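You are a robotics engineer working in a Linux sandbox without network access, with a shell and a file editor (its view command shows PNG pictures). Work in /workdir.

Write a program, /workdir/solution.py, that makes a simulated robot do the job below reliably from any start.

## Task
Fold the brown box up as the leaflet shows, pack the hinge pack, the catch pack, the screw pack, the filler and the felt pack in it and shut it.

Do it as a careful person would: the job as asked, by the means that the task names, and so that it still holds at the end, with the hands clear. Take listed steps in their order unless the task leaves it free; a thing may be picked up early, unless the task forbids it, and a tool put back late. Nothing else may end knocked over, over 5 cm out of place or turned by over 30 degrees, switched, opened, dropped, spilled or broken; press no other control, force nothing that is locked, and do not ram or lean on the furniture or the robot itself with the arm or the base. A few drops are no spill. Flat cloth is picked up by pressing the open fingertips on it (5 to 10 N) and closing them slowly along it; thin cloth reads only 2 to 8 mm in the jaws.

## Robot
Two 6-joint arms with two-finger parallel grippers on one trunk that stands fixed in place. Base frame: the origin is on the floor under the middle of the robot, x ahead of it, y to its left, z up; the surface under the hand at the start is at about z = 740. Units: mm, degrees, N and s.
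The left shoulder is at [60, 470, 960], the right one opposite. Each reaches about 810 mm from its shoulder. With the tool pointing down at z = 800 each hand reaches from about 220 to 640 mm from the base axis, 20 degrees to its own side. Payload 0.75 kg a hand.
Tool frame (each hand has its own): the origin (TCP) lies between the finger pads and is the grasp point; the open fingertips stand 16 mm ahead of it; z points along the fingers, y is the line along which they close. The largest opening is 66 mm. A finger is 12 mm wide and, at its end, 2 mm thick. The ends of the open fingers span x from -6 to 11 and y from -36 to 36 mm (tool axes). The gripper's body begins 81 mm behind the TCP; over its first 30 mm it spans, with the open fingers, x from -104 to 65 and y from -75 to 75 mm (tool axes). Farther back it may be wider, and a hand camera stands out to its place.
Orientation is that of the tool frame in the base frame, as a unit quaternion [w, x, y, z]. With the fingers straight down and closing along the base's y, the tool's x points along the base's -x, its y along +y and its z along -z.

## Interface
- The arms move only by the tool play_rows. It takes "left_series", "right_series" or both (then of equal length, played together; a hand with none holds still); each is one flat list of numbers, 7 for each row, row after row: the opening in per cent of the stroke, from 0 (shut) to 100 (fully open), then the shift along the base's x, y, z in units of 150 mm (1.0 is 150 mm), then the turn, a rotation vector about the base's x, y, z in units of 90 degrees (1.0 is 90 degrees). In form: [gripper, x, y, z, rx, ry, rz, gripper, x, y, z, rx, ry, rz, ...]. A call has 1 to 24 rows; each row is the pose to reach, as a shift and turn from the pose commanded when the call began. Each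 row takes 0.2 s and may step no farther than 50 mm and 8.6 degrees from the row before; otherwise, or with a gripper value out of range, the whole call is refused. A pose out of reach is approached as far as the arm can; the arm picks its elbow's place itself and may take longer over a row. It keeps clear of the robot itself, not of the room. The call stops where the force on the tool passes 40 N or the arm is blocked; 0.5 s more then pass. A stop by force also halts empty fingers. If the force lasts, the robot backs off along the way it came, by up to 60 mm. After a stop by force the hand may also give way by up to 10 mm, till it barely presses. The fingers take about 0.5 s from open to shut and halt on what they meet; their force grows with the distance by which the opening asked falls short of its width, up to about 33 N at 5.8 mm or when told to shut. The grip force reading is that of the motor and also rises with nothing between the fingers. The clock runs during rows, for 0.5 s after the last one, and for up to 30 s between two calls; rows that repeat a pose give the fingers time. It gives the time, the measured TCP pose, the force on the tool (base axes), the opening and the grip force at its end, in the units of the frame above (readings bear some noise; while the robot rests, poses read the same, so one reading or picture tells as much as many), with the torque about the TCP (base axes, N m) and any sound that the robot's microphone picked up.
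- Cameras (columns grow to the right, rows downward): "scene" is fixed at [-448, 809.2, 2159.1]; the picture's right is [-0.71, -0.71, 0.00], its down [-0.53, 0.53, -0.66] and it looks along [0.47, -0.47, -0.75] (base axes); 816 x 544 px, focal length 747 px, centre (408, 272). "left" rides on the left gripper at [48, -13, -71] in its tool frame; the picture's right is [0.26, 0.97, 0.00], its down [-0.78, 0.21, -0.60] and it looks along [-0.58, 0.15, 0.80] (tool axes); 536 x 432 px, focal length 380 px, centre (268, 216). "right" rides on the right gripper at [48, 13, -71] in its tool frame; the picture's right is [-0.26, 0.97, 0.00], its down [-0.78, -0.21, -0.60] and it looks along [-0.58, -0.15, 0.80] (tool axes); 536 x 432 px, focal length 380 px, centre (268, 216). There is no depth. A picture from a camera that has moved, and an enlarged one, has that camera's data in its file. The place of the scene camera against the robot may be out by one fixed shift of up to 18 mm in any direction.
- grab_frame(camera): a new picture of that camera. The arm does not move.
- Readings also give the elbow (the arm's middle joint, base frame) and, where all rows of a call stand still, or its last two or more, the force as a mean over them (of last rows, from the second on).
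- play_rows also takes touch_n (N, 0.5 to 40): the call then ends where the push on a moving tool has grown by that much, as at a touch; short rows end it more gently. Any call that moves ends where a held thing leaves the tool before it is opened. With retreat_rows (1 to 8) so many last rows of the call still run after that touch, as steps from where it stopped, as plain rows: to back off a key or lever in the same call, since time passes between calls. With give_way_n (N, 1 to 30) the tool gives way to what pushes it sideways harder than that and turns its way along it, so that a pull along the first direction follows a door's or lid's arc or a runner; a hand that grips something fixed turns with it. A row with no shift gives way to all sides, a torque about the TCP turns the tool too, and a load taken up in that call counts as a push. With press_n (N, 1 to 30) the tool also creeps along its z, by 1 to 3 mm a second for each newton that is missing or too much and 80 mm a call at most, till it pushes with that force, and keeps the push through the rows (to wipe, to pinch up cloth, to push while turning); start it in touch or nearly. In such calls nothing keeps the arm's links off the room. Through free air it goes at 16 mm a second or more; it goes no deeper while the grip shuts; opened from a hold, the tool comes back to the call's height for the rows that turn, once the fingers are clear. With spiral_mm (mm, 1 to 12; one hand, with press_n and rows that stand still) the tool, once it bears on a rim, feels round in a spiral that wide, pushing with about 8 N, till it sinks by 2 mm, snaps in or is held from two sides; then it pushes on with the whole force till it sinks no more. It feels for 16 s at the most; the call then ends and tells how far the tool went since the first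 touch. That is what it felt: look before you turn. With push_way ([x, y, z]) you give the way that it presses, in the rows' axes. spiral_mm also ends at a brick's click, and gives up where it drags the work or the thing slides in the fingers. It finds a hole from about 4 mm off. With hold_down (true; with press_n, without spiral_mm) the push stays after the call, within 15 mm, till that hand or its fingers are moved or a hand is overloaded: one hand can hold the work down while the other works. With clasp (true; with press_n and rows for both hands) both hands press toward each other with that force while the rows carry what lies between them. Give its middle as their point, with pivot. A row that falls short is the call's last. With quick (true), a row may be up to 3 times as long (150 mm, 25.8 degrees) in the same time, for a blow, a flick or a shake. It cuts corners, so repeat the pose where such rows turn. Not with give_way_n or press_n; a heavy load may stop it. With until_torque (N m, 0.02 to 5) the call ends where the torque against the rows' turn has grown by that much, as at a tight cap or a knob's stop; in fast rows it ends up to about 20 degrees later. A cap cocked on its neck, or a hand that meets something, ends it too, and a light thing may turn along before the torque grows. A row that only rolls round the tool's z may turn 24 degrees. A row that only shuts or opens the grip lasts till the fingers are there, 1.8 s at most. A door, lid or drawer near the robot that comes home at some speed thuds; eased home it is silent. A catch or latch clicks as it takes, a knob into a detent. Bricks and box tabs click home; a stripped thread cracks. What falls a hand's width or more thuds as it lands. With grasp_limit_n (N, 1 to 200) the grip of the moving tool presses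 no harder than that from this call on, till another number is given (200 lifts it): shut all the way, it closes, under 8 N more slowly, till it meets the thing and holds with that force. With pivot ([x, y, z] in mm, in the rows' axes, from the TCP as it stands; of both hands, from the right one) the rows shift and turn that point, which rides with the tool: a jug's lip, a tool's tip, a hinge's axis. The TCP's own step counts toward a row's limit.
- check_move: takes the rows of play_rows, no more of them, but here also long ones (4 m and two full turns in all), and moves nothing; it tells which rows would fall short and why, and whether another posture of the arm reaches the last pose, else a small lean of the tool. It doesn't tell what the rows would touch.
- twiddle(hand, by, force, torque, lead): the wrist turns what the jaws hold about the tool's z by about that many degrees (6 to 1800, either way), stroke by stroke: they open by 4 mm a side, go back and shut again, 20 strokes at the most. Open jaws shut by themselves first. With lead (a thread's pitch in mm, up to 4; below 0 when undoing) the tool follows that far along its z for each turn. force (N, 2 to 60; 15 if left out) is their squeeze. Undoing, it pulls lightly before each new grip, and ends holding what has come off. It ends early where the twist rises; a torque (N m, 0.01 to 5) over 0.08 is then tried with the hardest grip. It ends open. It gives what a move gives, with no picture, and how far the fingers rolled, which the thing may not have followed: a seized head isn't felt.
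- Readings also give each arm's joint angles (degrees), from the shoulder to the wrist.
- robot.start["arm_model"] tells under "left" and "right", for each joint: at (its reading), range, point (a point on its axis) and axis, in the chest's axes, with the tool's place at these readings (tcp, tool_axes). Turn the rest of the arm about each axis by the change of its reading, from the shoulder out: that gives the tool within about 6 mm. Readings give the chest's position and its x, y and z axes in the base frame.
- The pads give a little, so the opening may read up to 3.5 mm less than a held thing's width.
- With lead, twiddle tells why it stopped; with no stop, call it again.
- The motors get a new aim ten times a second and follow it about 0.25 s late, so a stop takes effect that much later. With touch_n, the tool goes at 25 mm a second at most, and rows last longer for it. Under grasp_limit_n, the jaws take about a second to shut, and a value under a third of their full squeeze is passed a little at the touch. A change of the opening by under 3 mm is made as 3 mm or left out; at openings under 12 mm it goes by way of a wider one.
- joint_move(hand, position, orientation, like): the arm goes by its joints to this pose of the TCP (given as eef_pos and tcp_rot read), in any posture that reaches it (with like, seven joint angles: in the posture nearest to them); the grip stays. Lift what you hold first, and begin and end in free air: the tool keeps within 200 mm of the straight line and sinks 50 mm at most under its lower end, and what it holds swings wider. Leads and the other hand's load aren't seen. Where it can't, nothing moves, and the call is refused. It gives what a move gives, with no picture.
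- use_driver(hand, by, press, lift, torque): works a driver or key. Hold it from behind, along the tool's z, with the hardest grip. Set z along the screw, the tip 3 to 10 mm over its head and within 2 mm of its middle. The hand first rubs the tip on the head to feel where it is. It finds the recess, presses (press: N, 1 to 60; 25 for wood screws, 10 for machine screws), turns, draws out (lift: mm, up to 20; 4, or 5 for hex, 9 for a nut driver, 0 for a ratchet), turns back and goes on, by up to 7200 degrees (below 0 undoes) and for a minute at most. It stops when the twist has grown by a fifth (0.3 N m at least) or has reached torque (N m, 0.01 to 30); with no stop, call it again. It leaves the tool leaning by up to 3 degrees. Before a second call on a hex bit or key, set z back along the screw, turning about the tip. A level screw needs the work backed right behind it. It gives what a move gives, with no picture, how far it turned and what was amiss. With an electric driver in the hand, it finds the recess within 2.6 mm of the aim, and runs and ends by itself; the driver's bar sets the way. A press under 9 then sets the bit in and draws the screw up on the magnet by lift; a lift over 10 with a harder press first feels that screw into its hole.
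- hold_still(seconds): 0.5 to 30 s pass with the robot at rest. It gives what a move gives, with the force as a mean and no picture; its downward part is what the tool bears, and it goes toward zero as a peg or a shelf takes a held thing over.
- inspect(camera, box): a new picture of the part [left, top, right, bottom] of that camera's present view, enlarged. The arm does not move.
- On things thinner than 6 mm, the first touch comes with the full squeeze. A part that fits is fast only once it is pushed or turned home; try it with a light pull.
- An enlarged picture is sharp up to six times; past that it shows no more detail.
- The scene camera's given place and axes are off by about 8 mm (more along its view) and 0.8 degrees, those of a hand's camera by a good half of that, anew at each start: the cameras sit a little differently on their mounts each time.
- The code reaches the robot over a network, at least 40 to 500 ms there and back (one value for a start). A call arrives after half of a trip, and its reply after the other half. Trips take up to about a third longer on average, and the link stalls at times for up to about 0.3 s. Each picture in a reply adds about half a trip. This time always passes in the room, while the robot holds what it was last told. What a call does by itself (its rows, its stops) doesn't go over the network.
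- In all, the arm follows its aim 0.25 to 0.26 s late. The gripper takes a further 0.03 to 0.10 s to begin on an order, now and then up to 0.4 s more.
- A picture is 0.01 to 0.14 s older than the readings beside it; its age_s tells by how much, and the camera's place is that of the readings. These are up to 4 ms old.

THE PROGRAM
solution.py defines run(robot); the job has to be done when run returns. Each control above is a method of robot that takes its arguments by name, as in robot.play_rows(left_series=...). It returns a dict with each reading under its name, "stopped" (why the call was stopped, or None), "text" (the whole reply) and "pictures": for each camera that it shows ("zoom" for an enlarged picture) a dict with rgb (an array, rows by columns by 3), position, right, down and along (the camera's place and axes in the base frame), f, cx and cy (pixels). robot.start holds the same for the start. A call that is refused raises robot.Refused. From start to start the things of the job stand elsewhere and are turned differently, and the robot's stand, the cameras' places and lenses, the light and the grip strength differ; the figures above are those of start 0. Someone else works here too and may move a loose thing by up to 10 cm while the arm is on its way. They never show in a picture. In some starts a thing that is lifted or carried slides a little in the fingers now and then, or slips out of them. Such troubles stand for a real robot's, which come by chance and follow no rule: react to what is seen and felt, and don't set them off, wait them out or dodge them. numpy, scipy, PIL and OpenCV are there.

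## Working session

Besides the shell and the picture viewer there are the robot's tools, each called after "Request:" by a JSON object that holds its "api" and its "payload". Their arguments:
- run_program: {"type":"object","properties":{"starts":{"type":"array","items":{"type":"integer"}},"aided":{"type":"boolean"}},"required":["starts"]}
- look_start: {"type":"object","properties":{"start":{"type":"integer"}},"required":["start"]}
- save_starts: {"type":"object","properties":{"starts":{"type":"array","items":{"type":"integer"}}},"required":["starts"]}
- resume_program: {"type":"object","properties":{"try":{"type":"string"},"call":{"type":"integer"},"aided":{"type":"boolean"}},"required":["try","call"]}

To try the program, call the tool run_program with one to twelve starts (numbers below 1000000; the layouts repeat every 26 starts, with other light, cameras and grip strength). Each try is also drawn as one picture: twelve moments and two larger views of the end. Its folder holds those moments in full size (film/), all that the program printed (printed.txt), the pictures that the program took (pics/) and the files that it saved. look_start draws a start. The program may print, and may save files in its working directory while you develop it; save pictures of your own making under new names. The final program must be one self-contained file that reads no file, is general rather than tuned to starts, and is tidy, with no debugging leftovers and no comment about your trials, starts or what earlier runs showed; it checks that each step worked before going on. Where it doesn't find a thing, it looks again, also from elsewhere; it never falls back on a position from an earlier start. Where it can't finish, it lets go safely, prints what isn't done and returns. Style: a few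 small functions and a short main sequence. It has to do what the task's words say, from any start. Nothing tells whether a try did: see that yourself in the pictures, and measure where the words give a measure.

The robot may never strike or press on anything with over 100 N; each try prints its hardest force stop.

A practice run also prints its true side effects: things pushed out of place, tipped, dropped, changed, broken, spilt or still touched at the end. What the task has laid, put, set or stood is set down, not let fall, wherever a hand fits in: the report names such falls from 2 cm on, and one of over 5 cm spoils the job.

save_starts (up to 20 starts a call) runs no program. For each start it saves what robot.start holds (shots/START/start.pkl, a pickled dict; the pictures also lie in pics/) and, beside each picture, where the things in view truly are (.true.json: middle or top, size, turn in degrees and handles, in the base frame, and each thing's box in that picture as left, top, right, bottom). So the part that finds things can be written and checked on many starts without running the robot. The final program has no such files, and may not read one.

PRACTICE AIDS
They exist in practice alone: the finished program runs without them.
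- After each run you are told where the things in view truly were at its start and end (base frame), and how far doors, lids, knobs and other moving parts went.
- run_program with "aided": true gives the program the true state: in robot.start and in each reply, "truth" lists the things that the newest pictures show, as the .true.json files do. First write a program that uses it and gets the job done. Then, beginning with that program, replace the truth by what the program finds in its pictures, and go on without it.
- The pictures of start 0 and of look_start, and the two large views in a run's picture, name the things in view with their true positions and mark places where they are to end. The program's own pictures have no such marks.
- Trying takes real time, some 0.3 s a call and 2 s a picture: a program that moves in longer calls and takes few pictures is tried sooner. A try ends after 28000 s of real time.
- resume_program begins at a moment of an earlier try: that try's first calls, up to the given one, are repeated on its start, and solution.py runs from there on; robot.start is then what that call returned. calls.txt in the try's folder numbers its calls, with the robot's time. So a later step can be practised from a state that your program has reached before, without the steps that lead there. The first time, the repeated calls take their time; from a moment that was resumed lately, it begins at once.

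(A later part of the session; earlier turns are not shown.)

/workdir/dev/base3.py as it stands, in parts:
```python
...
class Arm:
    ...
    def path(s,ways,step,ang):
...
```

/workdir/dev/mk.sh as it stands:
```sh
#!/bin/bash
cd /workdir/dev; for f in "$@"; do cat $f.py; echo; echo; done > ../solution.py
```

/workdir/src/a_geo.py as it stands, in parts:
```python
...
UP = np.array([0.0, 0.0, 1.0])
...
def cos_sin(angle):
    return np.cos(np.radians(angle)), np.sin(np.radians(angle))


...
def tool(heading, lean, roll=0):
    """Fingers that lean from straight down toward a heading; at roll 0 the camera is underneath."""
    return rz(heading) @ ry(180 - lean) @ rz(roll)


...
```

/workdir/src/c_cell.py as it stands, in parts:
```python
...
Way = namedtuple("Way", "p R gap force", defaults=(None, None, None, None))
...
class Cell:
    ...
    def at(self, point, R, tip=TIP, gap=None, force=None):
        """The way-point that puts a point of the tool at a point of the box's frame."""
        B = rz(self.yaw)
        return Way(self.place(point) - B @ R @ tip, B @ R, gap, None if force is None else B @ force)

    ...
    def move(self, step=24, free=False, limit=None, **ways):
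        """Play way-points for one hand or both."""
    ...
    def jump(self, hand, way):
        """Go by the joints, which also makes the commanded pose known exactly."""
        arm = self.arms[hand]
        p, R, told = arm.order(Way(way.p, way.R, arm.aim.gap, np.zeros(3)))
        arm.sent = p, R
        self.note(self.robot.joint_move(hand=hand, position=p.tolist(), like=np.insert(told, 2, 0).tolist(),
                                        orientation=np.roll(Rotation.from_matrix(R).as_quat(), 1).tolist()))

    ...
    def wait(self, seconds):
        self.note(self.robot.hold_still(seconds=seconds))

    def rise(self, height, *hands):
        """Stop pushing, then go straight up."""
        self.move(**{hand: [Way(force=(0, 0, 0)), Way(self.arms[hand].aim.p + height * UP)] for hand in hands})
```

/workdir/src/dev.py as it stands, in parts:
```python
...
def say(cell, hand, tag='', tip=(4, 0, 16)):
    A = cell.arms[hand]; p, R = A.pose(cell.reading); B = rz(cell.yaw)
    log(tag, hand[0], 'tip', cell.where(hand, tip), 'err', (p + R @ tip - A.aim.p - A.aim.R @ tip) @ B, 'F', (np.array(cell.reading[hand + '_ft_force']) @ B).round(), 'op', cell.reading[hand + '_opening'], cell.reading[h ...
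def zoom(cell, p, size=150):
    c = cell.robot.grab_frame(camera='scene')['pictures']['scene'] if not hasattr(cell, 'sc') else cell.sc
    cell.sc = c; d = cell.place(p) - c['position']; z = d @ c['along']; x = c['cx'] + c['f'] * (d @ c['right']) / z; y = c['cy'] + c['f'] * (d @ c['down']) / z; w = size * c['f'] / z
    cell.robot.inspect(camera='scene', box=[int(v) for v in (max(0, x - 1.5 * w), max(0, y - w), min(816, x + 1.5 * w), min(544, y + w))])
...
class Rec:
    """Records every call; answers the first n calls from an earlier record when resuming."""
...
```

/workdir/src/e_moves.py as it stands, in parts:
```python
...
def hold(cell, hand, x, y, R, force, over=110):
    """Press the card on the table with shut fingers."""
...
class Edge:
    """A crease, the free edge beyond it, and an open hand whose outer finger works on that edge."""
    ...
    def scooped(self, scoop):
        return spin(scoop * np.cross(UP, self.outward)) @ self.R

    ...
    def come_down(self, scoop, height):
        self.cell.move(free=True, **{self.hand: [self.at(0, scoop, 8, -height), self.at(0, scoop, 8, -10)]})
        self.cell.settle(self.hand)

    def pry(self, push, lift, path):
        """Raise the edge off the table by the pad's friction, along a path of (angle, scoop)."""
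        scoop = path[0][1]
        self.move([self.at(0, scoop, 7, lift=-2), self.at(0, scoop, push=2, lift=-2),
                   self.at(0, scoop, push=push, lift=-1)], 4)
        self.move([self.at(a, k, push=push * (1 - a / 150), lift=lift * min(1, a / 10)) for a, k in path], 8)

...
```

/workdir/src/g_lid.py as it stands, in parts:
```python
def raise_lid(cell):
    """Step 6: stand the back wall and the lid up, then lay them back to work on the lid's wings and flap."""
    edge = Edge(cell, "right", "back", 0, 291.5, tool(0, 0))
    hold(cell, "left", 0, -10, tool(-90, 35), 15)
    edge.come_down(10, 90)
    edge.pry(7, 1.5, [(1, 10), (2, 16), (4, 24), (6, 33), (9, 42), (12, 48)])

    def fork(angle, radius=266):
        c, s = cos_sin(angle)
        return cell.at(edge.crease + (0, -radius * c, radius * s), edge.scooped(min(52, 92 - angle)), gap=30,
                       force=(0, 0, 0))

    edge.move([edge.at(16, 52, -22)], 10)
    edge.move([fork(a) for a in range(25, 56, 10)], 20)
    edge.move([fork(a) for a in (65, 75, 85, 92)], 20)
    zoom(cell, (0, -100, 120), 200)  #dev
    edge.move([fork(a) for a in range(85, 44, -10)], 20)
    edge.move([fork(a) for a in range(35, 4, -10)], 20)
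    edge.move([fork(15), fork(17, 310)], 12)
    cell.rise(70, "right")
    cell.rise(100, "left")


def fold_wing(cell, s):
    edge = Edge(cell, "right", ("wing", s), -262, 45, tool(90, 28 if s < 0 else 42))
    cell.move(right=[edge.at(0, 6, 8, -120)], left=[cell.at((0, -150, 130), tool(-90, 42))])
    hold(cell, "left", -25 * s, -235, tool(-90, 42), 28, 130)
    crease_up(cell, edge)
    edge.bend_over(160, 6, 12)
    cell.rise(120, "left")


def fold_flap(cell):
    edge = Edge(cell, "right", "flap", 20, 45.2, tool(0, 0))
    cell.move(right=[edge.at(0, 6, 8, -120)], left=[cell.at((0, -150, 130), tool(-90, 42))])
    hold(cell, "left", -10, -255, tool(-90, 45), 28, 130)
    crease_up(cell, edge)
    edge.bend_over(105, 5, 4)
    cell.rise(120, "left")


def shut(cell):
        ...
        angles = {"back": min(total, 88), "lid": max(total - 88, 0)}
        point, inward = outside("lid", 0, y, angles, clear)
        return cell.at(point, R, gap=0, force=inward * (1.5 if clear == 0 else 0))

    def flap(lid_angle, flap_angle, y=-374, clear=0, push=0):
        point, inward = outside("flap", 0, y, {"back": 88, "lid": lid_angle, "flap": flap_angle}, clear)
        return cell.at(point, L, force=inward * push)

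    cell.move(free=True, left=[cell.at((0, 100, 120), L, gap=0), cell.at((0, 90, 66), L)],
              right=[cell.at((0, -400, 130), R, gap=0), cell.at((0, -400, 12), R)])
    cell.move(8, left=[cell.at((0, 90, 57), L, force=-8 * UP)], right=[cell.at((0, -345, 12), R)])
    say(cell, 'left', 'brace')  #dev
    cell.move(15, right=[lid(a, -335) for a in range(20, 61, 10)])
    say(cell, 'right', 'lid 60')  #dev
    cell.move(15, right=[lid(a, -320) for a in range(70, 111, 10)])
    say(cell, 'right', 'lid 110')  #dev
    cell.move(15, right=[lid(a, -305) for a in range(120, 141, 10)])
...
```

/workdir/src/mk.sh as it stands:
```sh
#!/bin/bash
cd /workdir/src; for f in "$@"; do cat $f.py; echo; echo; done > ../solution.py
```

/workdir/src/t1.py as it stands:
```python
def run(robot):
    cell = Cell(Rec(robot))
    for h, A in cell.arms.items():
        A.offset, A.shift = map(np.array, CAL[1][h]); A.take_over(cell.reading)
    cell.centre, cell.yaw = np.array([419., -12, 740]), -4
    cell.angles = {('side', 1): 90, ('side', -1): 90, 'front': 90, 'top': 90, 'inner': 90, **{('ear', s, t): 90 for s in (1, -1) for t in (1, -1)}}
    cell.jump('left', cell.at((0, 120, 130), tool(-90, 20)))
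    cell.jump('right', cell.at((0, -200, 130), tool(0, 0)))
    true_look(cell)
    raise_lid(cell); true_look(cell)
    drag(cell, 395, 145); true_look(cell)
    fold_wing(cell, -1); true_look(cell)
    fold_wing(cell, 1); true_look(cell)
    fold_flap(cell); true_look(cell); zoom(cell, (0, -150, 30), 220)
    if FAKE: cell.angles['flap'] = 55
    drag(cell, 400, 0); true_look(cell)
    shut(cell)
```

```bash
cd /workdir/src && sed -i 's/hold(cell, "left", 0, -10, tool(-90, 35), 15)/hold(cell, "left", 0, 20, tool(-90, 8), 15)/; s/"flap", 20, 45.2, tool(0, 0)/"flap", -15, 45.2, tool(0, 25)/; s/"left", -10, -255, tool(-90, 45)/"left", 5, -255, tool(-90, 45)/' g_lid.py && ./mk.sh a_geo b_box dev c_cell e_moves g_lid t1 && time python3 fake.py 1
```

```text
93 fold_flap:545/bend_over:460 {'hands': 3}
95 fold_flap:545/bend_over:464 {'hands': 3}
JOINTS 106 right [ 34.6   7.  131.  -13.4  12.7  34.4] [ 30.8   5.7 133.2  15.   10.3  -1.2]
JOINTS 106 right [ 30.8   5.7 133.2  15.   10.3  -1.2] [ 26.7   4.8 134.8  47.7  11.8 -41.4]
fake ok 296.2000000000001 131
real	0m19.455s
user	0m19.554s
sys	0m0.096s
```

```bash
cd /workdir/src && python3 - <<'EOF'
s=open('c_cell.py').read()
s=s.replace("""        arm = self.arms[hand]
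        p, R, told =""","""        arm = self.arms[hand]
        arm.q = np.r_[arm.q[:3], 0, 70, 0]
        p, R, told =""")
open('c_cell.py','w').write(s)
s=open('g_lid.py').read()
s=s.replace("""    cell.move(free=True, left=[cell.at((0, 100, 120), L, gap=0)""","""    cell.jump("right", cell.at((0, -400, 140), R))
    cell.move(free=True, left=[cell.at((0, 100, 120), L, gap=0)""")
open('g_lid.py','w').write(s)
EOF
./mk.sh a_geo b_box dev c_cell e_moves g_lid t1 && time python3 fake.py 1; cat > /workdir/src/lg.sh <<'EOF'
#!/bin/bash
exec /workdir/dev/lg.sh "$@"
EOF
chmod +x lg.sh
```

```text
93 fold_flap:546/bend_over:461 {'hands': 3}
95 fold_flap:546/bend_over:465 {'hands': 3}
fake ok 299.2000000000001 132
real	0m23.571s
user	0m23.599s
sys	0m0.168s
```

Request:
{"api": "resume_program", "payload": {"try": "034_start1", "call": 194, "aided": true}}

```text
start 1: the program ran to its end; ended at 675 s after 137 calls; force stops 0; side effects: none; picture: runs/035_start1/film.png
truly, at the start (base frame, mm): brown box middle [407.0, 13.0, 741.0], turned 170.0 degrees; hinge pack middle [354.0, 287.0, 750.0], turned 129.0 degrees; brown box inside top [407.0, 12.0, 743.0], turned 170.0 degrees; catch pack middle [364.0, -473.0, 750.0], turned -135.0 degrees; screw pack middle [477.0, 304.0, 750.0], turned -156.0 degrees; filler middle [455.0, -459.0, 750.0], turned 169.0 degrees; felt pack middle [325.0, -393.0, 749.0], turned 177.0 degrees; brown box lid middle [361.0, -234.0, 741.0], turned to 0.0 degrees (shut 90.0, open 0.0); brown box right side middle [281.0, 37.0, 741.0], turned to 0.0 degrees (shut 90.0, open 0.0); brown box right lid wing middle [245.0, -216.0, 741.0], turned to 0.0 degrees (shut 90.0, open 0.0); brown box right front ear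 middle [304.0, 162.0, 741.0], turned to -0.0 degrees (shut 90.0, open 0.0); brown box back wall middle [384.0, -113.0, 741.0], turned to -0.0 degrees (shut 90.0, open 0.0); brown box lid flap middle [340.0, -350.0, 741.0], turned to 0.0 degrees (shut 90.0, open 0.0); brown box left lid wing middle [477.0, -259.0, 741.0], turned to 0.0 degrees (shut 90.0, open 0.0); brown box right back ear middle [258.0, -89.0, 741.0], turned to 0.0 degrees (shut 90.0, open 0.0); brown box front wall middle [430.0, 139.0, 741.0], turned to -0.0 degrees (shut 90.0, open 0.0)
truly, at the end (base frame, mm): brown box middle [401.0, 11.0, 741.0], turned 180.0 degrees; hinge pack middle [353.0, 293.0, 750.0], turned 129.0 degrees; brown box inside top [401.0, 9.0, 743.0], turned 180.0 degrees; catch pack middle [364.0, -474.0, 750.0], turned -135.0 degrees; screw pack middle [477.0, 304.0, 750.0], turned -156.0 degrees; filler middle [455.0, -459.0, 750.0], turned 169.0 degrees; felt pack middle [326.0, -435.0, 749.0], turned 179.0 degrees; brown box lid middle [401.0, -224.0, 799.0], turned to 29.8 degrees (shut 90.0, open 0.0); brown box left lid wing middle [494.0, -216.0, 818.0], turned to 99.5 degrees (shut 90.0, open 0.0); brown box right lid wing middle [306.0, -216.0, 818.0], turned to 95.9 degrees (shut 90.0, open 0.0); brown box lid flap middle [401.0, -302.0, 875.0], turned to 62.2 degrees (shut 90.0, open 0.0); brown box wall top middle [401.0, 109.0, 795.0], turned to 86.3 degrees (shut 90.0, open 0.0); brown box right back ear middle [328.0, -90.0, 768.0], turned to 85.6 degrees (shut 90.0, open 0.0); brown box left back ear middle [473.0, -89.0, 768.0], turned to 88.0 degrees (shut 90.0, open 0.0); brown box back wall middle [401.0, -118.0, 743.0], turned to 4.0 degrees (shut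 90.0, open 0.0); brown box inner wall middle [401.0, 105.0, 769.0], turned to 92.9 degrees (shut 90.0, open 0.0)
truly, parts that move: brown box lid turns from 90 (shut) to 0 (open) degrees: 0 at the start, -0.1 to 93.4 on the way, 29.8 at the end; brown box right side turns from 90 (shut) to 0 (open) degrees: 0 at the start, 0 to 89.3 on the way, 89.2 at the end; brown box right lid wing turns from 90 (shut) to 0 (open) degrees: 0 at the start, 0 to 160.5 on the way, 95.9 at the end; brown box right front ear turns from 90 (shut) to 0 (open) degrees: -0 at the start, -0 to 90.1 on the way, 89.6 at the end; brown box back wall turns from 90 (shut) to 0 (open) degrees: -0 at the start, -0.1 to 5.6 on the way, 4 at the end; brown box lid flap turns from 90 (shut) to 0 (open) degrees: 0 at the start, 0 to 121.7 on the way, 62.2 at the end; brown box left lid wing turns from 90 (shut) to 0 (open) degrees: 0 at the start, 0 to 166.4 on the way, 99.5 at the end; brown box right back ear turns from 90 (shut) to 0 (open) degrees: 0 at the start, 0 to 85.7 on the way, 85.6 at the end
```

```bash
cd /workdir; dev/lg.sh | cut -c1-200
```

```text
runs/035_start1 331 674.5 s inspect
look [418.7 -12.3 740] -3.7 [419, -12, 741] 176 wt=88.6 fw=89.5 iw=90.6 rfe=89.6 lbe=87.8 rbe=85.4
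hold l tip [1.5 20.1 3.9] err [1.5 0.1 0.9] F [-2 2 13] op 0 26 ls=89.3 rs=89.3
back r tip [-1.3 -397.6 1.3] err [-1.3 -4.6 1] F [-3 -5 2] op 65.9 0.5 
back r tip [-0.8 -382 62.3] err [-0.8 4.9 1.4] F [-2 1 0] op 65.9 0.1 [419, -13, 741] 176
back r tip [1.6 -362 75.4] err [1.6 -1.1 0.8] F [3 -1 -2] op 65.9 0 
back r tip [-1.3 -281.8 200.1] err [-1.3 -1.3 0.6] F [-1 -0 -2] op 30 0.1 
back r tip [0.2 -125.9 268] err [0.2 -0.7 0.7] F [-4 -4 -2] op 30 0 
back r tip [0.4 -309.7 166.6] err [0.4 2.4 1.1] F [-1 0 1] op 30 0.1 
back r tip [-0.3 -384.8 -1.2] err [-0.3 2 0.1] F [-2 1 2] op 30 0.2 
back r tip [-1.2 -417 65.7] err [-1.2 1.2 -0.4] F [-1 1 -2] op 30 0.2 
look [418.6 -12 740] -3.5 [419, -12, 741] 177
pinched l tip [-1.4 98.9 23.2] err [-1.4 0.9 -1.8] F [-3 3 2] op 8.4 32.7 [418, -12, 742] 176 iw=91.9
dragged l tip [-1.5 97.4 24] err [-1.5 -0.6 -1] F [3 -3 -1] op 8.4 32.9 [394, 144, 742] 179
look [394.2 144.8 740] -0.6 [394, 145, 741] 179 wt=87.3
hold l tip [26.2 -235.1 3] err [1.2 -0.1 -0] F [0 -1 24] op 0 23.4 [395, 144, 742] 179
('wing', -1) r tip [-140 -262.7 -0] err [2 -0.7 -0.3] F [-15 -5 4] op 66.1 0.1 
('wing', -1) r tip [-139 -262.3 12] err [0.5 -0.3 -4.5] F [-11 -0 -6] op 65.9 0.3 rlw=15.6
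('wing', -1) r tip [-151.2 -262.2 11.9] err [1.1 -0.2 1.4] F [2 2 -2] op 65.9 0 rlw=1.2
('wing', -1) r tip [-150 -262.4 9] err [-0 -0.4 0.7] F [-2 -2 2] op 65.9 0 
('wing', -1) r tip [-140 -262.3 -0.2] err [2 -0.3 -0.5] F [-10 -6 2] op 65.9 0.1 rlw=0.6
('wing', -1) r tip [-127.4 -262.5 32.5] err [-0.6 -0.5 -2.7] F [-7 2 -5] op 65.9 0.2 rlw=46.6
('wing', -1) r tip [-146.9 -262.4 25.5] err [1.4 -0.4 1.4] F [2 3 -2] op 65.9 0.1 rlw=19.5
('wing', -1) r tip [-150.2 -263.2 6.5] err [-0.2 -1.2 0.2] F [-2 -2 2] op 65.9 0.1 
('wing', -1) r tip [-125.6 -262.1 25] err [-5.1 -0.1 -1.9] F [-7 -3 -3] op 65.9 0.2 rlw=48.5
('wing', -1) r tip [-119.8 -261.4 27.4] err [0.7 0.6 0.6] F [1 3 -3] op 30.2 1.3 rlw=57.5
('wing', -1) r tip [-62.1 -261.6 17] err [0.5 0.4 1.7] F [-2 -1 6] op 29.8 0 rlw=157
held r tip [-61 -261.6 15.2] err [1.7 0.4 -0.1] F [-2 -1 3] op 30.2 0.9 rlw=160.5
('wing', -1) r tip [-112.1 -262 38.6] err [0.6 -0 1.4] F [2 3 -2] op 30 0 rlw=96
look [395.3 143.9 740] -0.7 
hold l tip [-25.5 -234 3.3] err [-0.5 1 0.3] F [-2 5 23] op 0 23.2 
('wing', 1) r tip [142.2 -263.6 4] err [0.2 -1.6 3.7] F [18 2 -4] op 66.1 0.3 [396, 143, 742] 179 llw=3.9
('wing', 1) r tip [138.6 -264.4 19.1] err [-0.8 -2.4 2.6] F [17 3 -4] op 65.9 0.4 llw=24.4
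('wing', 1) r tip [150.8 -261 11.1] err [-1.4 1 0.6] F [-5 -2 2] op 65.9 0.1 llw=7.9
('wing', 1) r tip [149.1 -262.2 7.5] err [-0.9 -0.2 -0.8] F [4 2 -2] op 65.9 0.1 
('wing', 1) r tip [140.8 -262.2 4.6] err [-1.2 -0.2 4.3] F [13 3 -4] op 65.9 0.3 llw=12.5
('wing', 1) r tip [122.7 -262.6 32.6] err [-4.1 -0.6 -2.6] F [10 2 -4] op 65.9 0.1 llw=56.8
('wing', 1) r tip [146.2 -261.2 24.9] err [-2.1 0.8 0.8] F [-4 -2 2] op 65.9 0 [397, 143, 742] 179 llw=25.8
('wing', 1) r tip [147.6 -262 6.8] err [-2.4 0 0.5] F [0 1 2] op 65.9 0.1 
('wing', 1) r tip [119.9 -261.4 27.6] err [-0.7 0.6 0.7] F [9 4 -5] op 65.9 0.2 llw=60.1
('wing', 1) r tip [119.4 -261.1 29.1] err [-1.1 0.9 2.2] F [-2 -1 -0] op 30.2 0.7 llw=61.7
('wing', 1) r tip [63.1 -263.2 15.8] err [0.5 -1.2 0.5] F [4 -0 4] op 30.2 0.3 llw=160.3
held r tip [61 -263.6 12.2] err [-1.6 -1.6 -3.1] F [2 -0 3] op 30.4 1.1 [397, 142, 742] 179 llw=166.4
('wing', 1) r tip [111 -260.7 38.1] err [-1.7 1.3 0.9] F [-3 -2 1] op 30 0.1 llw=99.6
look [396.6 142.6 740] -0.9 [397, 143, 742] 179
hold l tip [3.1 -255.2 3] err [-1.9 -0.2 0] F [-0 3 24] op 0 23.5 [397, 142, 741] 179
flap r tip [-16.9 -391.3 0.1] err [-1.9 1.7 -0.2] F [-9 -19 5] op 66.1 0.1 
flap r tip [-16.5 -389.1 14.7] err [-1.5 1.4 -1.9] F [0 -12 -3] op 65.9 0.1 [397, 142, 742] 179 lf=18.9
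flap r tip [-15.9 -402.2 11.7] err [-0.9 1.1 1.2] F [3 2 -2] op 65.9 0 [397, 142, 741] 179 lf=4.6
flap r tip [-15.6 -402.3 8.4] err [-0.6 -1.3 0.1] F [-2 -3 1] op 65.9 0 [397, 142, 742] 179
flap r tip [-16.9 -391 0.4] err [-1.9 2 0.1] F [-8 -9 5] op 65.9 0.1 
flap r tip [-17.5 -376 33.4] err [-2.5 1.8 -1.9] F [1 -3 -5] op 65.9 0.1 lf=51
flap r tip [-15.5 -398.3 25.2] err [-0.5 0.9 1] F [2 2 -2] op 65.9 0 lf=22.2
flap r tip [-15.6 -401.1 6.4] err [-0.6 -0.1 0.1] F [-1 -2 2] op 65.9 0 [397, 142, 741] 179
flap r tip [-16.7 -373.6 25.2] err [-1.7 -2.2 -1.8] F [-1 -5 -2] op 65.9 0.5 lf=53.1
flap r tip [-15.6 -369.3 27.7] err [-0.6 2.1 0.7] F [2 1 -2] op 30.2 0 [397, 142, 742] 179 lf=59.9
flap r tip [-16.6 -339.5 37.4] err [-1.6 -0.2 -0.4] F [-3 -5 2] op 30.4 2.3 lf=103.2
held r tip [-16.4 -338.3 37.4] err [-1.4 1 -0.4] F [-2 -5 2] op 30.4 1.1 lf=105.4
flap r tip [-16.7 -376.4 27.4] err [-1.7 0.8 -0.1] F [1 2 2] op 30 0 lf=59.3
look [396.8 142.9 740] -0.6 [397, 143, 742] 179
pinched l tip [-0.6 98.4 24] err [-0.6 0.4 -1] F [-1 -1 5] op 8.4 32.9 [397, 143, 741] 179 iw=93.2
dragged l tip [0.1 101.5 24.2] err [0.1 3.5 -0.8] F [-3 4 4] op 8.4 32.5 [401, 3, 742] 180
look [401 2 740] 0 [401, 2, 741] -180 wt=85.9
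brace l tip [-1.7 89.4 59.4] err [-1.7 -0.6 2.4] F [-5 4 13] op 0 23.5 [401, 3, 741] -180 lf=60.5 fw=90.5 l=2.2
lid 60 r tip [-1 -221.8 202.3] err [-1 -2.2 -0.7] F [-0 -1 -3] op 0 25.8 [402, 5, 741] -180 lf=59.4 l=38.7
lid 110 r tip [-0 -50.1 210.5] err [-0 -1.9 -0.1] F [-2 -3 1] op 0 25.7 [402, 4, 741] -180 lf=71.5 l=88.6
lid 140 r tip [0.2 11.2 156.7] err [0.2 0.3 4.3] F [-2 -3 4] op 0 26 lf=121.7 l=93.4
lid 154 r tip [-0.4 30.7 120.8] err [-0.4 -0.5 -1.1] F [-2 -3 1] op 0 25.2 bw=5.6
on flap l tip [-2.3 93.5 120.8] err [-2.3 1.9 -3] F [-2 2 0] op 0 23.3 [401, 11, 741] 180 fw=89.5
backing r tip [-1.2 -104.7 48] err [-1.2 -0.2 -0] F [-2 -2 1] op 0 26.1 bw=4 l=29.8
flap 67 80 l tip [-3.4 89.1 111.5] err [-3.4 1.1 -4.1] F [-2 1 2] op 0 23.5 
flap 69 95 l tip [-4.2 83.1 103.5] err [-4.2 -0.9 -2.1] F [-2 2 1] op 0 23.6 
flap 73 104 l tip [-4.6 80.3 91.6] err [-4.6 -2.8 0.1] F [-2 2 2] op 0 23.1 
flap 78 104 l tip [-5.3 82 76.1] err [-5.3 -3.6 1] F [-3 1 3] op 0 23.5 
flap 82 101 l tip [-4.4 84.3 63.5] err [-4.4 -3.6 1.6] F [-2 0 3] op 0 23.7 
let go l tip [-1.4 99.9 64.1] err [-1.4 -0.1 -0.4] F [2 -1 -3] op 0 23.1 
over l tip [-1.8 72.8 107.5] err [-1.8 2.8 -2.5] F [-2 2 1] op 0 23.5 
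home l tip [-3.1 71.6 50.6] err [-3.1 2.6 -8.6] F [-2 0 4] op 0 23.3 
off l tip [-1 90.4 108.9] err [-1 0.4 -1.1] F [2 -2 -3] op 0 23.4 
end l tip [-1.8 91 109.7] err [-1.8 1 -0.3] F [1 -0 -2] op 0 23.5 
```

View /workdir/runs/035_start1/film.png

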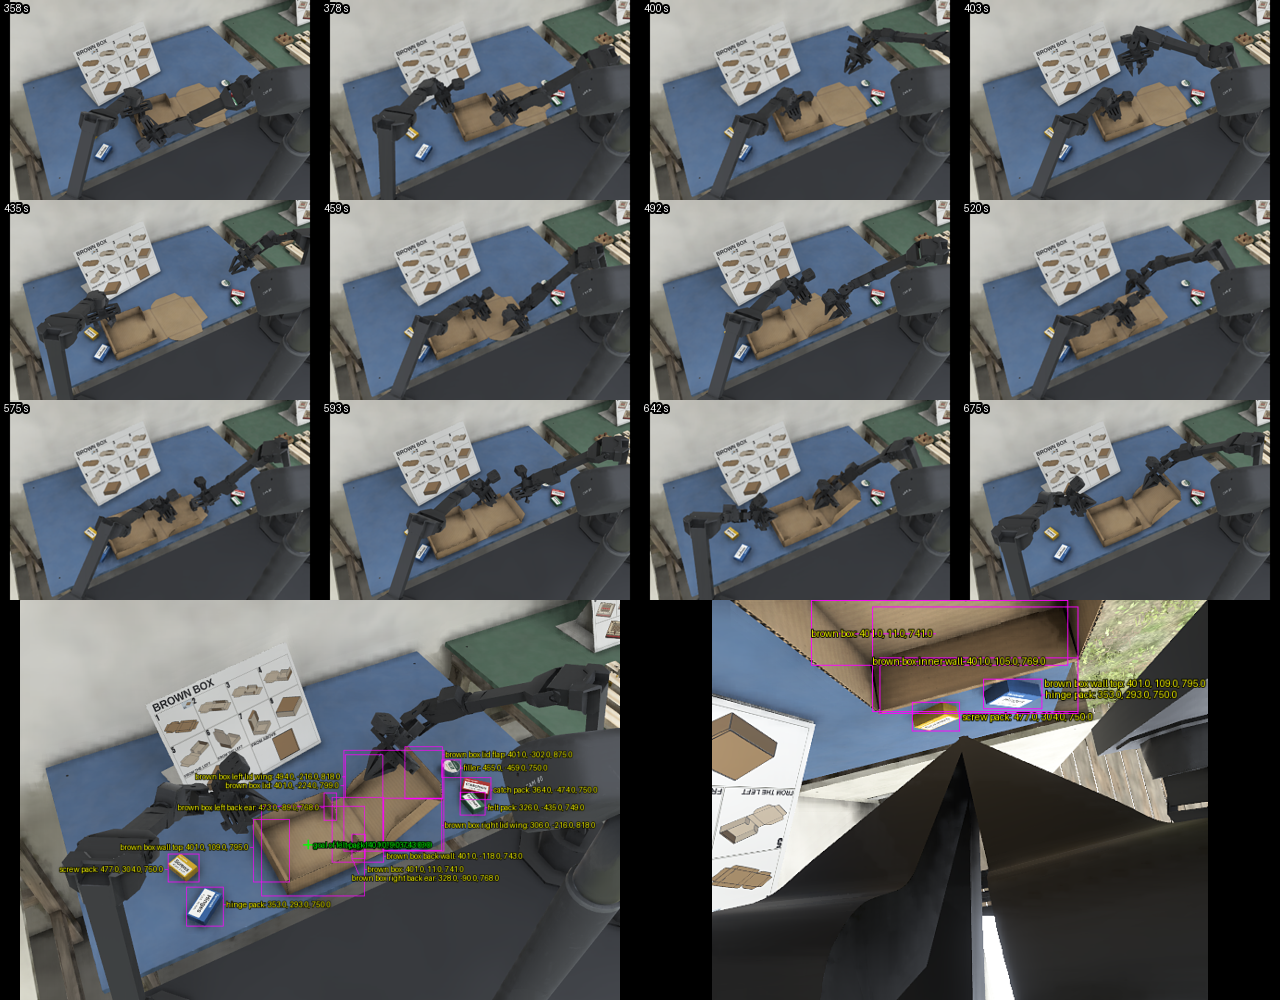

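```bash
cd /workdir/src; cat > rd.py <<'EOF'
import pickle,sys,numpy as np
np.set_printoptions(suppress=True,precision=1,linewidth=200)
def load(run):
    out=[]
    with open(f'/workdir/runs/{run}/rec.pkl','rb') as f:
        start=pickle.load(f)
        while True:
            try: out.append(pickle.load(f))
            except EOFError: break
    return start,out
if __name__=='__main__':
    start,C=load(sys.argv[1]);h=sys.argv[4]
    for i in range(int(sys.argv[2]),int(sys.argv[3])):
        n,k,r=C[i]
        if 'clock' not in r: print(i+1,n);continue
        s=np.reshape(k.get(h+'_series',[0]*7),(-1,7))
        print(i+1,n,len(s),s[-1,1:4]*150,r['clock'],r[h+'_eef_pos'],r[h+'_ft_force'],r[h+'_torque'],r[h+'_joint angles'])
EOF
python3 rd.py 035_start1 6 14 right; python3 - <<'EOF'
import sys;sys.path.insert(0,'/workdir/src')
from rd import *
start,C=load('035_start1')
for t in C[2][2]['truth']: print({k:v for k,v in t.items() if k in('name','centre','pivot','handles','now','yaw','axis')})
print(len(C[10][2]['truth']),[t['name'] for t in C[10][2]['truth']])
EOF
```

```text
7 play_rows 12 [ -21.4 -168.6 -120.2] 388.5 [396.5, -384.8, 771.2] [1.5, -0.2, 1.0] [-0.04, 0.07, 0.03] [9.0, 23.1, 0.0, 121.3, 15.3, 37.0, 1.8]
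8 play_rows 1 [3.5 2.8 1.4] 389.4 [395.4, -383.4, 768.8] [-3.1, -0.2, 0.0] [-0.02, -0.12, -0.04] [9.2, 23.6, 0.0, 121.1, 15.2, 37.2, 1.9]
9 play_rows 1 [ 6.2 -0.7 13.6] 390.2 [397.4, -383.0, 772.4] [2.0, 0.4, -2.2] [-0.07, 0.09, -0.01] [9.2, 23.1, 0.0, 121.0, 15.2, 37.4, 1.6]
10 play_rows 1 [ -8.5  -1.8 -14. ] 391.0 [398.1, -384.0, 771.4] [1.4, 0.5, 1.1] [0.0, 0.09, 0.05] [9.0, 23.2, 0.0, 121.1, 15.3, 37.0, 1.6]
11 play_rows 7 [ 4.3 13.8 -8.2] 393.1 [396.9, -380.0, 761.3] [-3.4, -4.9, 2.1] [0.32, -0.18, 0.0] [9.9, 25.1, 0.0, 120.6, 15.1, 36.1, 3.7]
12 play_rows 13 [-1.9 -9.2 81.7] 396.4 [395.0, -378.8, 838.2] [-2.4, 0.7, 0.2] [-0.1, -0.04, -0.03] [-10.0, 22.7, 0.0, 122.1, 56.0, 63.3, -45.2]
13 play_rows 3 [-0.2 20.8 18.8] 397.6 [398.3, -361.2, 851.7] [3.1, -0.9, -2.2] [-0.08, -0.06, -0.02] [-8.3, 21.8, 0.0, 122.1, 59.7, 65.0, -45.4]
14 play_rows 10 [  6.8  83.5 121.3] 400.3 [402.6, -277.9, 968.1] [-0.6, -0.2, -1.7] [0.0, 0.06, 0.04] [12.4, 4.1, 0.0, 110.4, 39.5, 64.0, -0.1]
{'name': 'brown box', 'centre': [419.0, -12.0, 741.0], 'yaw': 176.0}
{'name': 'hinge pack', 'centre': [354.0, 287.0, 750.0], 'yaw': 129.0}
{'name': 'brown box inside', 'yaw': 176.0}
{'name': 'catch pack', 'centre': [364.0, -474.0, 750.0], 'yaw': -135.0}
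{'name': 'screw pack', 'centre': [477.0, 304.0, 750.0], 'yaw': -156.0}
{'name': 'filler', 'centre': [455.0, -459.0, 750.0], 'yaw': 169.0}
{'name': 'felt pack', 'centre': [326.0, -435.0, 749.0], 'yaw': 179.0}
{'name': 'brown box wall top', 'centre': [425.0, 86.0, 795.0], 'axis': [1.0, -0.06, 0.0], 'pivot': [425.0, 89.0, 794.0], 'now': 88.6}
{'name': 'brown box front wall', 'centre': [425.0, 89.0, 768.0], 'axis': [1.0, -0.06, 0.0], 'pivot': [425.0, 89.0, 741.0], 'now': 89.5}
{'name': 'brown box inner wall', 'centre': [425.0, 82.0, 769.0], 'handles': [[425.0, 82.0, 750.0]], 'axis': [1.0, -0.06, 0.0], 'pivot': [425.0, 83.0, 795.0], 'now': 90.6}
{'name': 'brown box right front ear', 'centre': [353.0, 90.0, 768.0], 'handles': [[375.0, 89.0, 764.0]], 'axis': [0.01, 0.0, -1.0], 'pivot': [323.0, 92.0, 769.0], 'now': 89.6}
{'name': 'brown box lid', 'centre': [403.0, -263.0, 741.0], 'axis': [-1.0, 0.06, 0.0], 'pivot': [409.0, -167.0, 741.0], 'now': -0.0}
{'name': 'brown box back wall', 'centre': [411.0, -140.0, 741.0], 'axis': [-1.0, 0.06, 0.0], 'pivot': [412.0, -114.0, 741.0], 'now': -0.0}
{'name': 'brown box left back ear', 'centre': [485.0, -116.0, 768.0], 'handles': [[462.0, -116.0, 758.0]], 'axis': [-0.01, 0.0, -1.0], 'pivot': [514.0, -117.0, 769.0], 'now': 87.8}
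{'name': 'brown box right back ear', 'centre': [340.0, -108.0, 768.0], 'handles': [[363.0, -111.0, 764.0]], 'axis': [-0.01, 0.0, 1.0], 'pivot': [311.0, -104.0, 769.0], 'now': 85.4}
{'name': 'brown box left lid wing', 'centre': [520.0, -274.0, 742.0], 'handles': [[536.0, -287.0, 742.0]], 'axis': [-0.06, -1.0, 0.0], 'pivot': [500.0, -269.0, 741.0], 'now': 0.1}
16 ['brown box', 'hinge pack', 'brown box inside', 'catch pack', 'screw pack', 'filler', 'felt pack', 'brown box lid flap', 'brown box inner wall', 'brown box front wall', 'brown box wall top', 'brown box left side', 'brown box right side', 'brown box right front ear', 'brown box lid', 'brown box left back ear']
```

```bash
cd /workdir/src && python3 - <<'EOF'
s=open('g_lid.py').read()
a=s.index('def raise_lid');b=s.index('def fold_wing')
s=s[:a]+'''def raise_lid(cell):
    """Step 6: stand the back wall and the lid up, then lay them back to work on the lid's wings and flap."""
    edge = Edge(cell, "right", "back", 0, 291.5, tool(0, 0))
    hold(cell, "left", 0, -25, tool(-90, 42), 25)
    edge.come_down(10, 90)
    edge.pry(14, 1.5, [(1, 10), (2, 16), (4, 24), (6, 33), (9, 42), (12, 48)])

    def carry(angle, pull=0, gap=0, radius=282):
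        along = np.array([0, -1, 0]) * cos_sin(angle)[0] + UP * cos_sin(angle)[1]
        R = edge.scooped(np.clip(80 - angle, 8, 60))
        return cell.at(edge.crease + radius * along, R, (4, 0, 0), gap, pull * along)

    edge.move([edge.at(16, 56, -24)], 10)
    edge.move([carry(17, gap=30)], 10)
    edge.move([Way(gap=0)] * 3)
    edge.move([carry(17, 9)] + [carry(a, 9) for a in (25, 35)], 15)
    edge.move([carry(a, 7) for a in (45, 55)], 15)
    edge.move([carry(a, 4) for a in (65, 75, 85, 90)], 20)
    zoom(cell, (0, -100, 120), 200)  #dev
    edge.move([carry(a, 4) for a in range(85, 44, -10)], 20)
    edge.move([carry(a, 6) for a in (35, 25, 15, 9)], 20)
    edge.move([carry(9)])
    edge.move([Way(gap=30)] * 3)
    edge.move([carry(15, gap=30), carry(18, gap=30, radius=330)], 12)
    cell.rise(70, "right")
    say(cell, 'right', 'laid')  #dev
    cell.move(right=[cell.at((0, -330, 190), tool(0, 0))])
    hold(cell, "right", 0, -190, tool(0, 0), 6, 130)
    cell.wait(8)
    say(cell, 'right', 'flat')  #dev
    cell.rise(120, "right")
    say(cell, 'right', 'rest')  #dev
    cell.rise(100, "left")


'''+s[b:]
open('g_lid.py','w').write(s)
s=open('e_moves.py').read()
s=s.replace("push=push * (1 - a / 150)","push=push * np.interp(self.reach * cos_sin(a)[1], (0, 60), (1, 0.5))")
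open('e_moves.py','w').write(s)
s=open('t1.py').read()
s=s.replace("Rec(robot)","Rec(robot, '035_start1', 6)")
s=s.replace("Rec(robot, '035_start1', 6)","Rec(robot)")
open('t1.py','w').write(s)
EOF
./mk.sh a_geo b_box dev c_cell e_moves g_lid t1 && time python3 fake.py 1
```

```text
2 raise_lid:512/hold:409 {'l cam top': 6, 'l cam inner': 6}
3 raise_lid:512/hold:410/settle:384 {'l cam top': 6, 'l cam inner': 6}
4 raise_lid:512/hold:410/settle:384 {'l cam top': 6, 'l cam inner': 6}
5 raise_lid:512/hold:410/settle:384 {'l cam top': 6, 'l cam inner': 6}
6 raise_lid:512/hold:411 {'l cam top': 5, 'l cam inner': 5}
10 raise_lid:514/pry:446 {'l cam top': 7, 'l cam inner': 5}
11 raise_lid:514/pry:448 {'l cam top': 7, 'l cam inner': 5}
12 raise_lid:521 {'l cam top': 7, 'l cam inner': 5}
13 raise_lid:522 {'l cam top': 7, 'l cam inner': 5}
14 raise_lid:523 {'l cam top': 7, 'l cam inner': 5}
15 raise_lid:524 {'l cam top': 7, 'l cam inner': 5}
16 raise_lid:525 {'l cam top': 7, 'l cam inner': 5}
17 raise_lid:526 {'l cam top': 7, 'l cam inner': 5}
20 raise_lid:528 {'l cam top': 7, 'l cam inner': 5}
21 raise_lid:529 {'l cam top': 7, 'l cam inner': 5}
22 raise_lid:530 {'l cam top': 7, 'l cam inner': 5}
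23 raise_lid:531 {'l cam top': 7, 'l cam inner': 5}
24 raise_lid:532 {'l cam top': 7, 'l cam inner': 5}
31 raise_lid:541/rise:396 {'l cam top': 7, 'l cam inner': 5}
106 fold_flap:558/bend_over:461 {'hands': 3}
108 fold_flap:558/bend_over:465 {'hands': 3}
fake ok 328.8000000000001 145
real	0m22.683s
user	0m22.666s
sys	0m0.153s
```

Request:
{"api": "resume_program", "payload": {"try": "034_start1", "call": 194, "aided": true}}

```text
start 1: the program ran to its end; ended at 711 s after 157 calls; force stops 0; side effects: fit box flap is still touched; picture: runs/036_start1/film.png
truly, at the start (base frame, mm): brown box middle [407.0, 13.0, 741.0], turned 170.0 degrees; hinge pack middle [354.0, 287.0, 750.0], turned 129.0 degrees; brown box inside top [407.0, 12.0, 743.0], turned 170.0 degrees; catch pack middle [364.0, -473.0, 750.0], turned -135.0 degrees; screw pack middle [477.0, 304.0, 750.0], turned -156.0 degrees; filler middle [455.0, -459.0, 750.0], turned 169.0 degrees; felt pack middle [325.0, -393.0, 749.0], turned 177.0 degrees; brown box lid middle [361.0, -234.0, 741.0], turned to 0.0 degrees (shut 90.0, open 0.0); brown box right side middle [281.0, 37.0, 741.0], turned to 0.0 degrees (shut 90.0, open 0.0); brown box right lid wing middle [245.0, -216.0, 741.0], turned to 0.0 degrees (shut 90.0, open 0.0); brown box right front ear middle [304.0, 162.0, 741.0], turned to -0.0 degrees (shut 90.0, open 0.0); brown box back wall middle [384.0, -113.0, 741.0], turned to -0.0 degrees (shut 90.0, open 0.0); brown box lid flap middle [340.0, -350.0, 741.0], turned to 0.0 degrees (shut 90.0, open 0.0); brown box left lid wing middle [477.0, -259.0, 741.0], turned to 0.0 degrees (shut 90.0, open 0.0); brown box right back ear middle [258.0,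 -89.0, 741.0], turned to 0.0 degrees (shut 90.0, open 0.0); brown box front wall middle [430.0, 139.0, 741.0], turned to -0.0 degrees (shut 90.0, open 0.0)
truly, at the end (base frame, mm): brown box middle [402.0, -243.0, 741.0], turned -178.0 degrees; hinge pack middle [354.0, 293.0, 750.0], turned 130.0 degrees; brown box inside top [402.0, -245.0, 743.0], turned -178.0 degrees; catch pack middle [363.0, -472.0, 750.0], turned -136.0 degrees; screw pack middle [477.0, 304.0, 750.0], turned -156.0 degrees; filler middle [455.0, -459.0, 750.0], turned 169.0 degrees; felt pack middle [325.0, -433.0, 749.0], turned 180.0 degrees; brown box lid flap middle [403.0, -258.0, 922.0], turned to 50.0 degrees (shut 90.0, open 0.0); brown box inner wall middle [399.0, -134.0, 799.0], turned to 59.5 degrees (shut 90.0, open 0.0); brown box wall top middle [399.0, -109.0, 787.0], turned to 47.6 degrees (shut 90.0, open 0.0); brown box front wall middle [399.0, -125.0, 762.0], turned to 51.6 degrees (shut 90.0, open 0.0); brown box right front ear middle [323.0, -143.0, 772.0], turned to 83.2 degrees (shut 90.0, open 0.0); brown box lid middle [405.0, -336.0, 842.0], turned to 100.6 degrees (shut 90.0, open 0.0); brown box left lid wing middle [496.0, -315.0, 833.0], turned to 103.3 degrees (shut 90.0, open 0.0); brown box left side middle [508.0, -240.0, 768.0], turned to 80.3 degrees (shut 90.0, open 0.0); brown box right side middle [297.0, -246.0, 768.0], turned to 80.9 degrees (shut 90.0, open 0.0)
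truly, parts that move: brown box lid turns from 90 (shut) to 0 (open) degrees: 0 at the start, -0.1 to 127.7 on the way, 100.6 at the end; brown box right side turns from 90 (shut) to 0 (open) degrees: 0 at the start, 0 to 89.3 on the way, 80.9 at the end; brown box right lid wing turns from 90 (shut) to 0 (open) degrees: 0 at the start, 0 to 17.5 on the way, 3 at the end; brown box right front ear turns from 90 (shut) to 0 (open) degrees: -0 at the start, -0 to 90.2 on the way, 83.2 at the end; brown box back wall turns from 90 (shut) to 0 (open) degrees: -0 at the start, -0.1 to 0.1 on the way, 0 at the end; brown box lid flap turns from 90 (shut) to 0 (open) degrees: 0 at the start, 0 to 105.2 on the way, 50 at the end; brown box left lid wing turns from 90 (shut) to 0 (open) degrees: 0 at the start, 0 to 167.9 on the way, 103.3 at the end; brown box right back ear turns from 90 (shut) to 0 (open) degrees: 0 at the start, 0 to 85.4 on the way, 85.1 at the end
```

```bash
cd /workdir; dev/lg.sh | cut -c1-190 | head -75
```

```text
runs/036_start1 351 711.2 s inspect
look [418.7 -12.3 740] -3.7 [419, -12, 741] 176 wt=88.6 fw=89.5 iw=90.6 rfe=89.6 lbe=87.8 rbe=85.4
hold l tip [1.1 -25.4 3.3] err [1.1 -0.4 0.3] F [-0 0 18] op 0 26 ls=89.3 rs=89.3
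back r tip [-0.9 -391.8 1.4] err [-0.9 1.2 1.1] F [-4 -7 5] op 65.9 0.3 [419, -13, 741] 176
back r tip [-2.7 -382.5 62] err [-2.7 4.3 1] F [-0 1 0] op 65.9 0 
back r tip [-1.4 -359.1 74] err [-1.4 -0.1 -0.1] F [1 -1 1] op 65.9 0 
back r tip [-2.8 -372.7 47.9] err [-2.8 1.1 0.5] F [-3 -0 1] op 30 0.1 
back r tip [-1.8 -372.9 47.9] err [-1.8 1 0.5] F [-1 1 2] op 0 26.1 
back r tip [0.9 -346.9 130.3] err [0.9 -2.4 1.7] F [-1 -0 -1] op 0 26.2 
back r tip [0.3 -287.3 208.2] err [0.3 -0.9 4.2] F [-3 -0 -1] op 0 25.9 
back r tip [-1.8 -131.1 267.6] err [-1.8 0.9 4.5] F [-4 -4 -2] op 0 25.8 
back r tip [1.1 -319 171] err [1.1 -0.2 2.2] F [1 1 1] op 0 26.2 
back r tip [-0.5 -384.4 10.6] err [-0.5 -1.7 1.5] F [-2 1 2] op 0 25.5 
back r tip [1 -384.2 9.1] err [1 -1.5 0.1] F [-0 -0 1] op 0 25.8 
back r tip [1.2 -384.6 8.6] err [1.2 -1.9 -0.4] F [0 -0 -0] op 30 0 
back r tip [-2.1 -415.9 68] err [-2.1 2.1 1.1] F [-1 1 -1] op 30 0 
laid r tip [-0.7 -400.3 166] err [-0.7 1.2 0.6] F [0 1 -3] op 30 0.1 
hold r tip [-0.6 -191.4 3.6] err [-0.6 -1.4 0.6] F [-1 -2 14] op 0 26 
flat r tip [-0.6 -191.4 3.6] err [-0.6 -1.4 0.6] F [-1 -2 14] op 0 25.8 
rest r tip [0.4 -188.8 123.2] err [0.4 1.2 0.2] F [0 -0 -2] op 0 25.8 
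look [419.2 -12.6 740] -3.7 [419, -13, 742] 176
pinched l tip [-1.1 98.8 24.4] err [-1.1 0.8 -0.6] F [-4 3 4] op 8.4 33.2 [419, -12, 742] 176 iw=91.9
dragged l tip [-0 97.6 24.6] err [-0 -0.4 -0.4] F [3 -2 -2] op 8.4 33 [396, 144, 742] 180
look [396.3 144.1 740] 0 [396, 144, 741] 180 wt=87.3
hold l tip [25.2 -236.4 2.9] err [0.2 -1.4 -0.1] F [2 -3 20] op 0 23.1 [396, 144, 742] -180
('wing', -1) r tip [-141.3 -264 -0.4] err [0.7 -2 -0.7] F [-14 -4 2] op 65.9 0.4 
('wing', -1) r tip [-139.8 -263.7 12.6] err [-0.4 -1.7 -3.9] F [-12 1 -5] op 65.9 0 rlw=17.5
('wing', -1) r tip [-152.1 -262.4 11.8] err [0.2 -0.4 1.3] F [2 2 -1] op 65.9 0 [397, 145, 742] 180 rlw=3
('wing', -1) r tip [-151.4 -262.2 9.4] err [-1.4 -0.2 1.1] F [-2 -1 2] op 65.9 0 
('wing', -1) r tip [-141.3 -263.5 0.1] err [0.7 -1.5 -0.2] F [-7 -3 2] op 65.9 0.2 
('wing', -1) r tip [-120.5 -263.5 35.8] err [6.3 -1.5 0.6] F [-3 1 -2] op 65.9 0.1 [397, 144, 742] 180
('wing', -1) r tip [-148.3 -262.2 25] err [-0.1 -0.2 0.9] F [3 2 -2] op 65.9 0 
('wing', -1) r tip [-151.5 -262.1 6.1] err [-1.5 -0.1 -0.2] F [-1 -2 1] op 65.9 0 
('wing', -1) r tip [-118.6 -263 29.3] err [2 -1 2.4] F [0 -0 -2] op 65.9 0 
('wing', -1) r tip [-117.8 -261.7 29.9] err [2.7 0.3 3] F [2 2 -2] op 30 0 
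('wing', -1) r tip [-66.1 -265 12.1] err [-3.5 -3 -3.2] F [-2 -2 2] op 30 0.1 
held r tip [-63 -263.7 12.2] err [-0.3 -1.7 -3.1] F [-0 -1 0] op 30 0 
('wing', -1) r tip [-113.7 -262.8 37.5] err [-1 -0.8 0.2] F [3 2 -2] op 30 0.1 
look [397.7 143.9 740] 0 [398, 144, 742] 180
hold l tip [-23.7 -236.1 3.2] err [1.3 -1.1 0.2] F [0 3 24] op 0 23.2 [398, 144, 742] -180
('wing', 1) r tip [141.7 -262.9 2.6] err [-0.3 -0.9 2.3] F [19 2 -3] op 66.1 0.4 [398, 143, 742] -180 llw=2.3
('wing', 1) r tip [138.7 -263.8 17.5] err [-0.7 -1.8 1] F [18 3 -4] op 66.1 0.1 [399, 143, 742] 180 llw=21.7
('wing', 1) r tip [149.9 -262.6 9.3] err [-2.4 -0.6 -1.2] F [-5 -2 2] op 65.9 0.1 llw=6.8
('wing', 1) r tip [148.8 -262.5 7.9] err [-1.2 -0.5 -0.4] F [4 2 -3] op 65.9 0 
('wing', 1) r tip [140.7 -262.3 2.6] err [-1.3 -0.3 2.3] F [14 1 -3] op 65.9 0.3 llw=8.8
('wing', 1) r tip [123.3 -262.4 32.5] err [-3.5 -0.4 -2.7] F [10 3 -2] op 65.9 0.6 llw=54.3
('wing', 1) r tip [145.3 -262.3 22.7] err [-3 -0.3 -1.3] F [-5 -1 0] op 65.9 0.1 llw=24.5
('wing', 1) r tip [148.4 -261.4 6.1] err [-1.6 0.6 -0.2] F [-1 -0 1] op 65.9 0.1 
('wing', 1) r tip [119.7 -260 27.2] err [-0.9 2 0.3] F [9 4 -5] op 65.9 0.1 llw=58.8
('wing', 1) r tip [117.8 -260.2 28.1] err [-2.7 1.8 1.2] F [-2 -1 1] op 30.2 1.6 llw=61.5
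('wing', 1) r tip [62.8 -262.7 14.7] err [0.2 -0.7 -0.5] F [4 0 4] op 30.2 0.9 llw=161.4
held r tip [60.3 -263 11.2] err [-2.3 -1 -4.1] F [3 1 4] op 30.4 1 llw=167.9
('wing', 1) r tip [109.9 -261.7 35.5] err [-2.8 0.3 -1.7] F [-4 -1 1] op 30 0.1 llw=100.4
look [398.6 143.6 740] -0.3 [399, 144, 742] 180
hold l tip [3.9 -254 3] err [-1.1 1 -0] F [-0 2 21] op 0 23.7 [399, 143, 741] 180
flap r tip [-16.5 -391.2 0.1] err [-1.5 1.8 -0.2] F [-11 -19 10] op 66.1 0.5 
flap r tip [-16.6 -389.9 12.3] err [-1.6 0.5 -4.3] F [-1 -11 -4] op 65.9 0.1 [399, 143, 742] 180 lf=16.2
flap r tip [-14.6 -403.1 10.8] err [0.4 0.2 0.3] F [3 3 -2] op 65.9 0 [399, 143, 741] 180 lf=2.2
flap r tip [-16 -403.2 7.6] err [-1 -2.2 -0.7] F [-2 -2 2] op 65.9 0.1 
flap r tip [-16.9 -391.4 0.4] err [-1.9 1.6 0.1] F [-4 -9 5] op 65.9 0.1 [399, 143, 742] 180
flap r tip [-17.1 -377.2 32.4] err [-2.1 0.5 -3] F [1 -5 -2] op 65.9 0.1 lf=48.3
flap r tip [-14.6 -398.2 25.2] err [0.4 1 1] F [3 2 -2] op 65.9 0.1 lf=20.7
flap r tip [-15.8 -401.7 5.5] err [-0.8 -0.7 -0.8] F [-2 -2 2] op 65.9 0 
flap r tip [-18.2 -375.6 24.1] err [-3.2 -4.2 -2.9] F [-2 -6 -2] op 65.9 0.2 lf=49.7
flap r tip [-13.4 -369.3 28.4] err [1.6 2.2 1.4] F [1 2 -3] op 30.2 0.4 lf=60.1
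flap r tip [-16.3 -339.4 36.9] err [-1.3 -0.1 -0.9] F [-3 -5 2] op 30.4 1.2 lf=104
held r tip [-16.3 -338.4 36.6] err [-1.3 0.9 -1.2] F [-1 -4 1] op 30.4 2 lf=105.2
flap r tip [-14.9 -376.7 28.2] err [0.1 0.5 0.7] F [-1 0 1] op 30 0 lf=59.4
look [398.8 143.6 740] -0.1 [399, 144, 742] 180
pinched l tip [0.2 97.9 26] err [0.2 -0.1 1] F [-0 0 11] op 8.4 33.1 [399, 143, 741] 180 iw=93.5
dragged l tip [1.3 101.2 26.3] err [1.3 3.2 1.3] F [-4 4 4] op 8.4 33.5 [401, 3, 742] 180
look [401.7 1 740] 0.2 [402, 1, 741] -180 wt=85.9
brace l tip [-0.1 89.4 59.1] err [-0.1 -0.6 2.1] F [-2 1 10] op 0 22.9 [402, 3, 741] -180 l=2.2
lid 60 r tip [-0.4 -221.9 201.4] err [-0.4 -2.4 -1.5] F [-1 -1 -4] op 0 26.1 [402, 8, 742] -180 fw=90.5 l=33.9
lid 110 r tip [1.2 -50.2 212.2] err [1.2 -2 1.7] F [-3 -3 1] op 0 25.8 [402, 8, 741] -180 l=82
```

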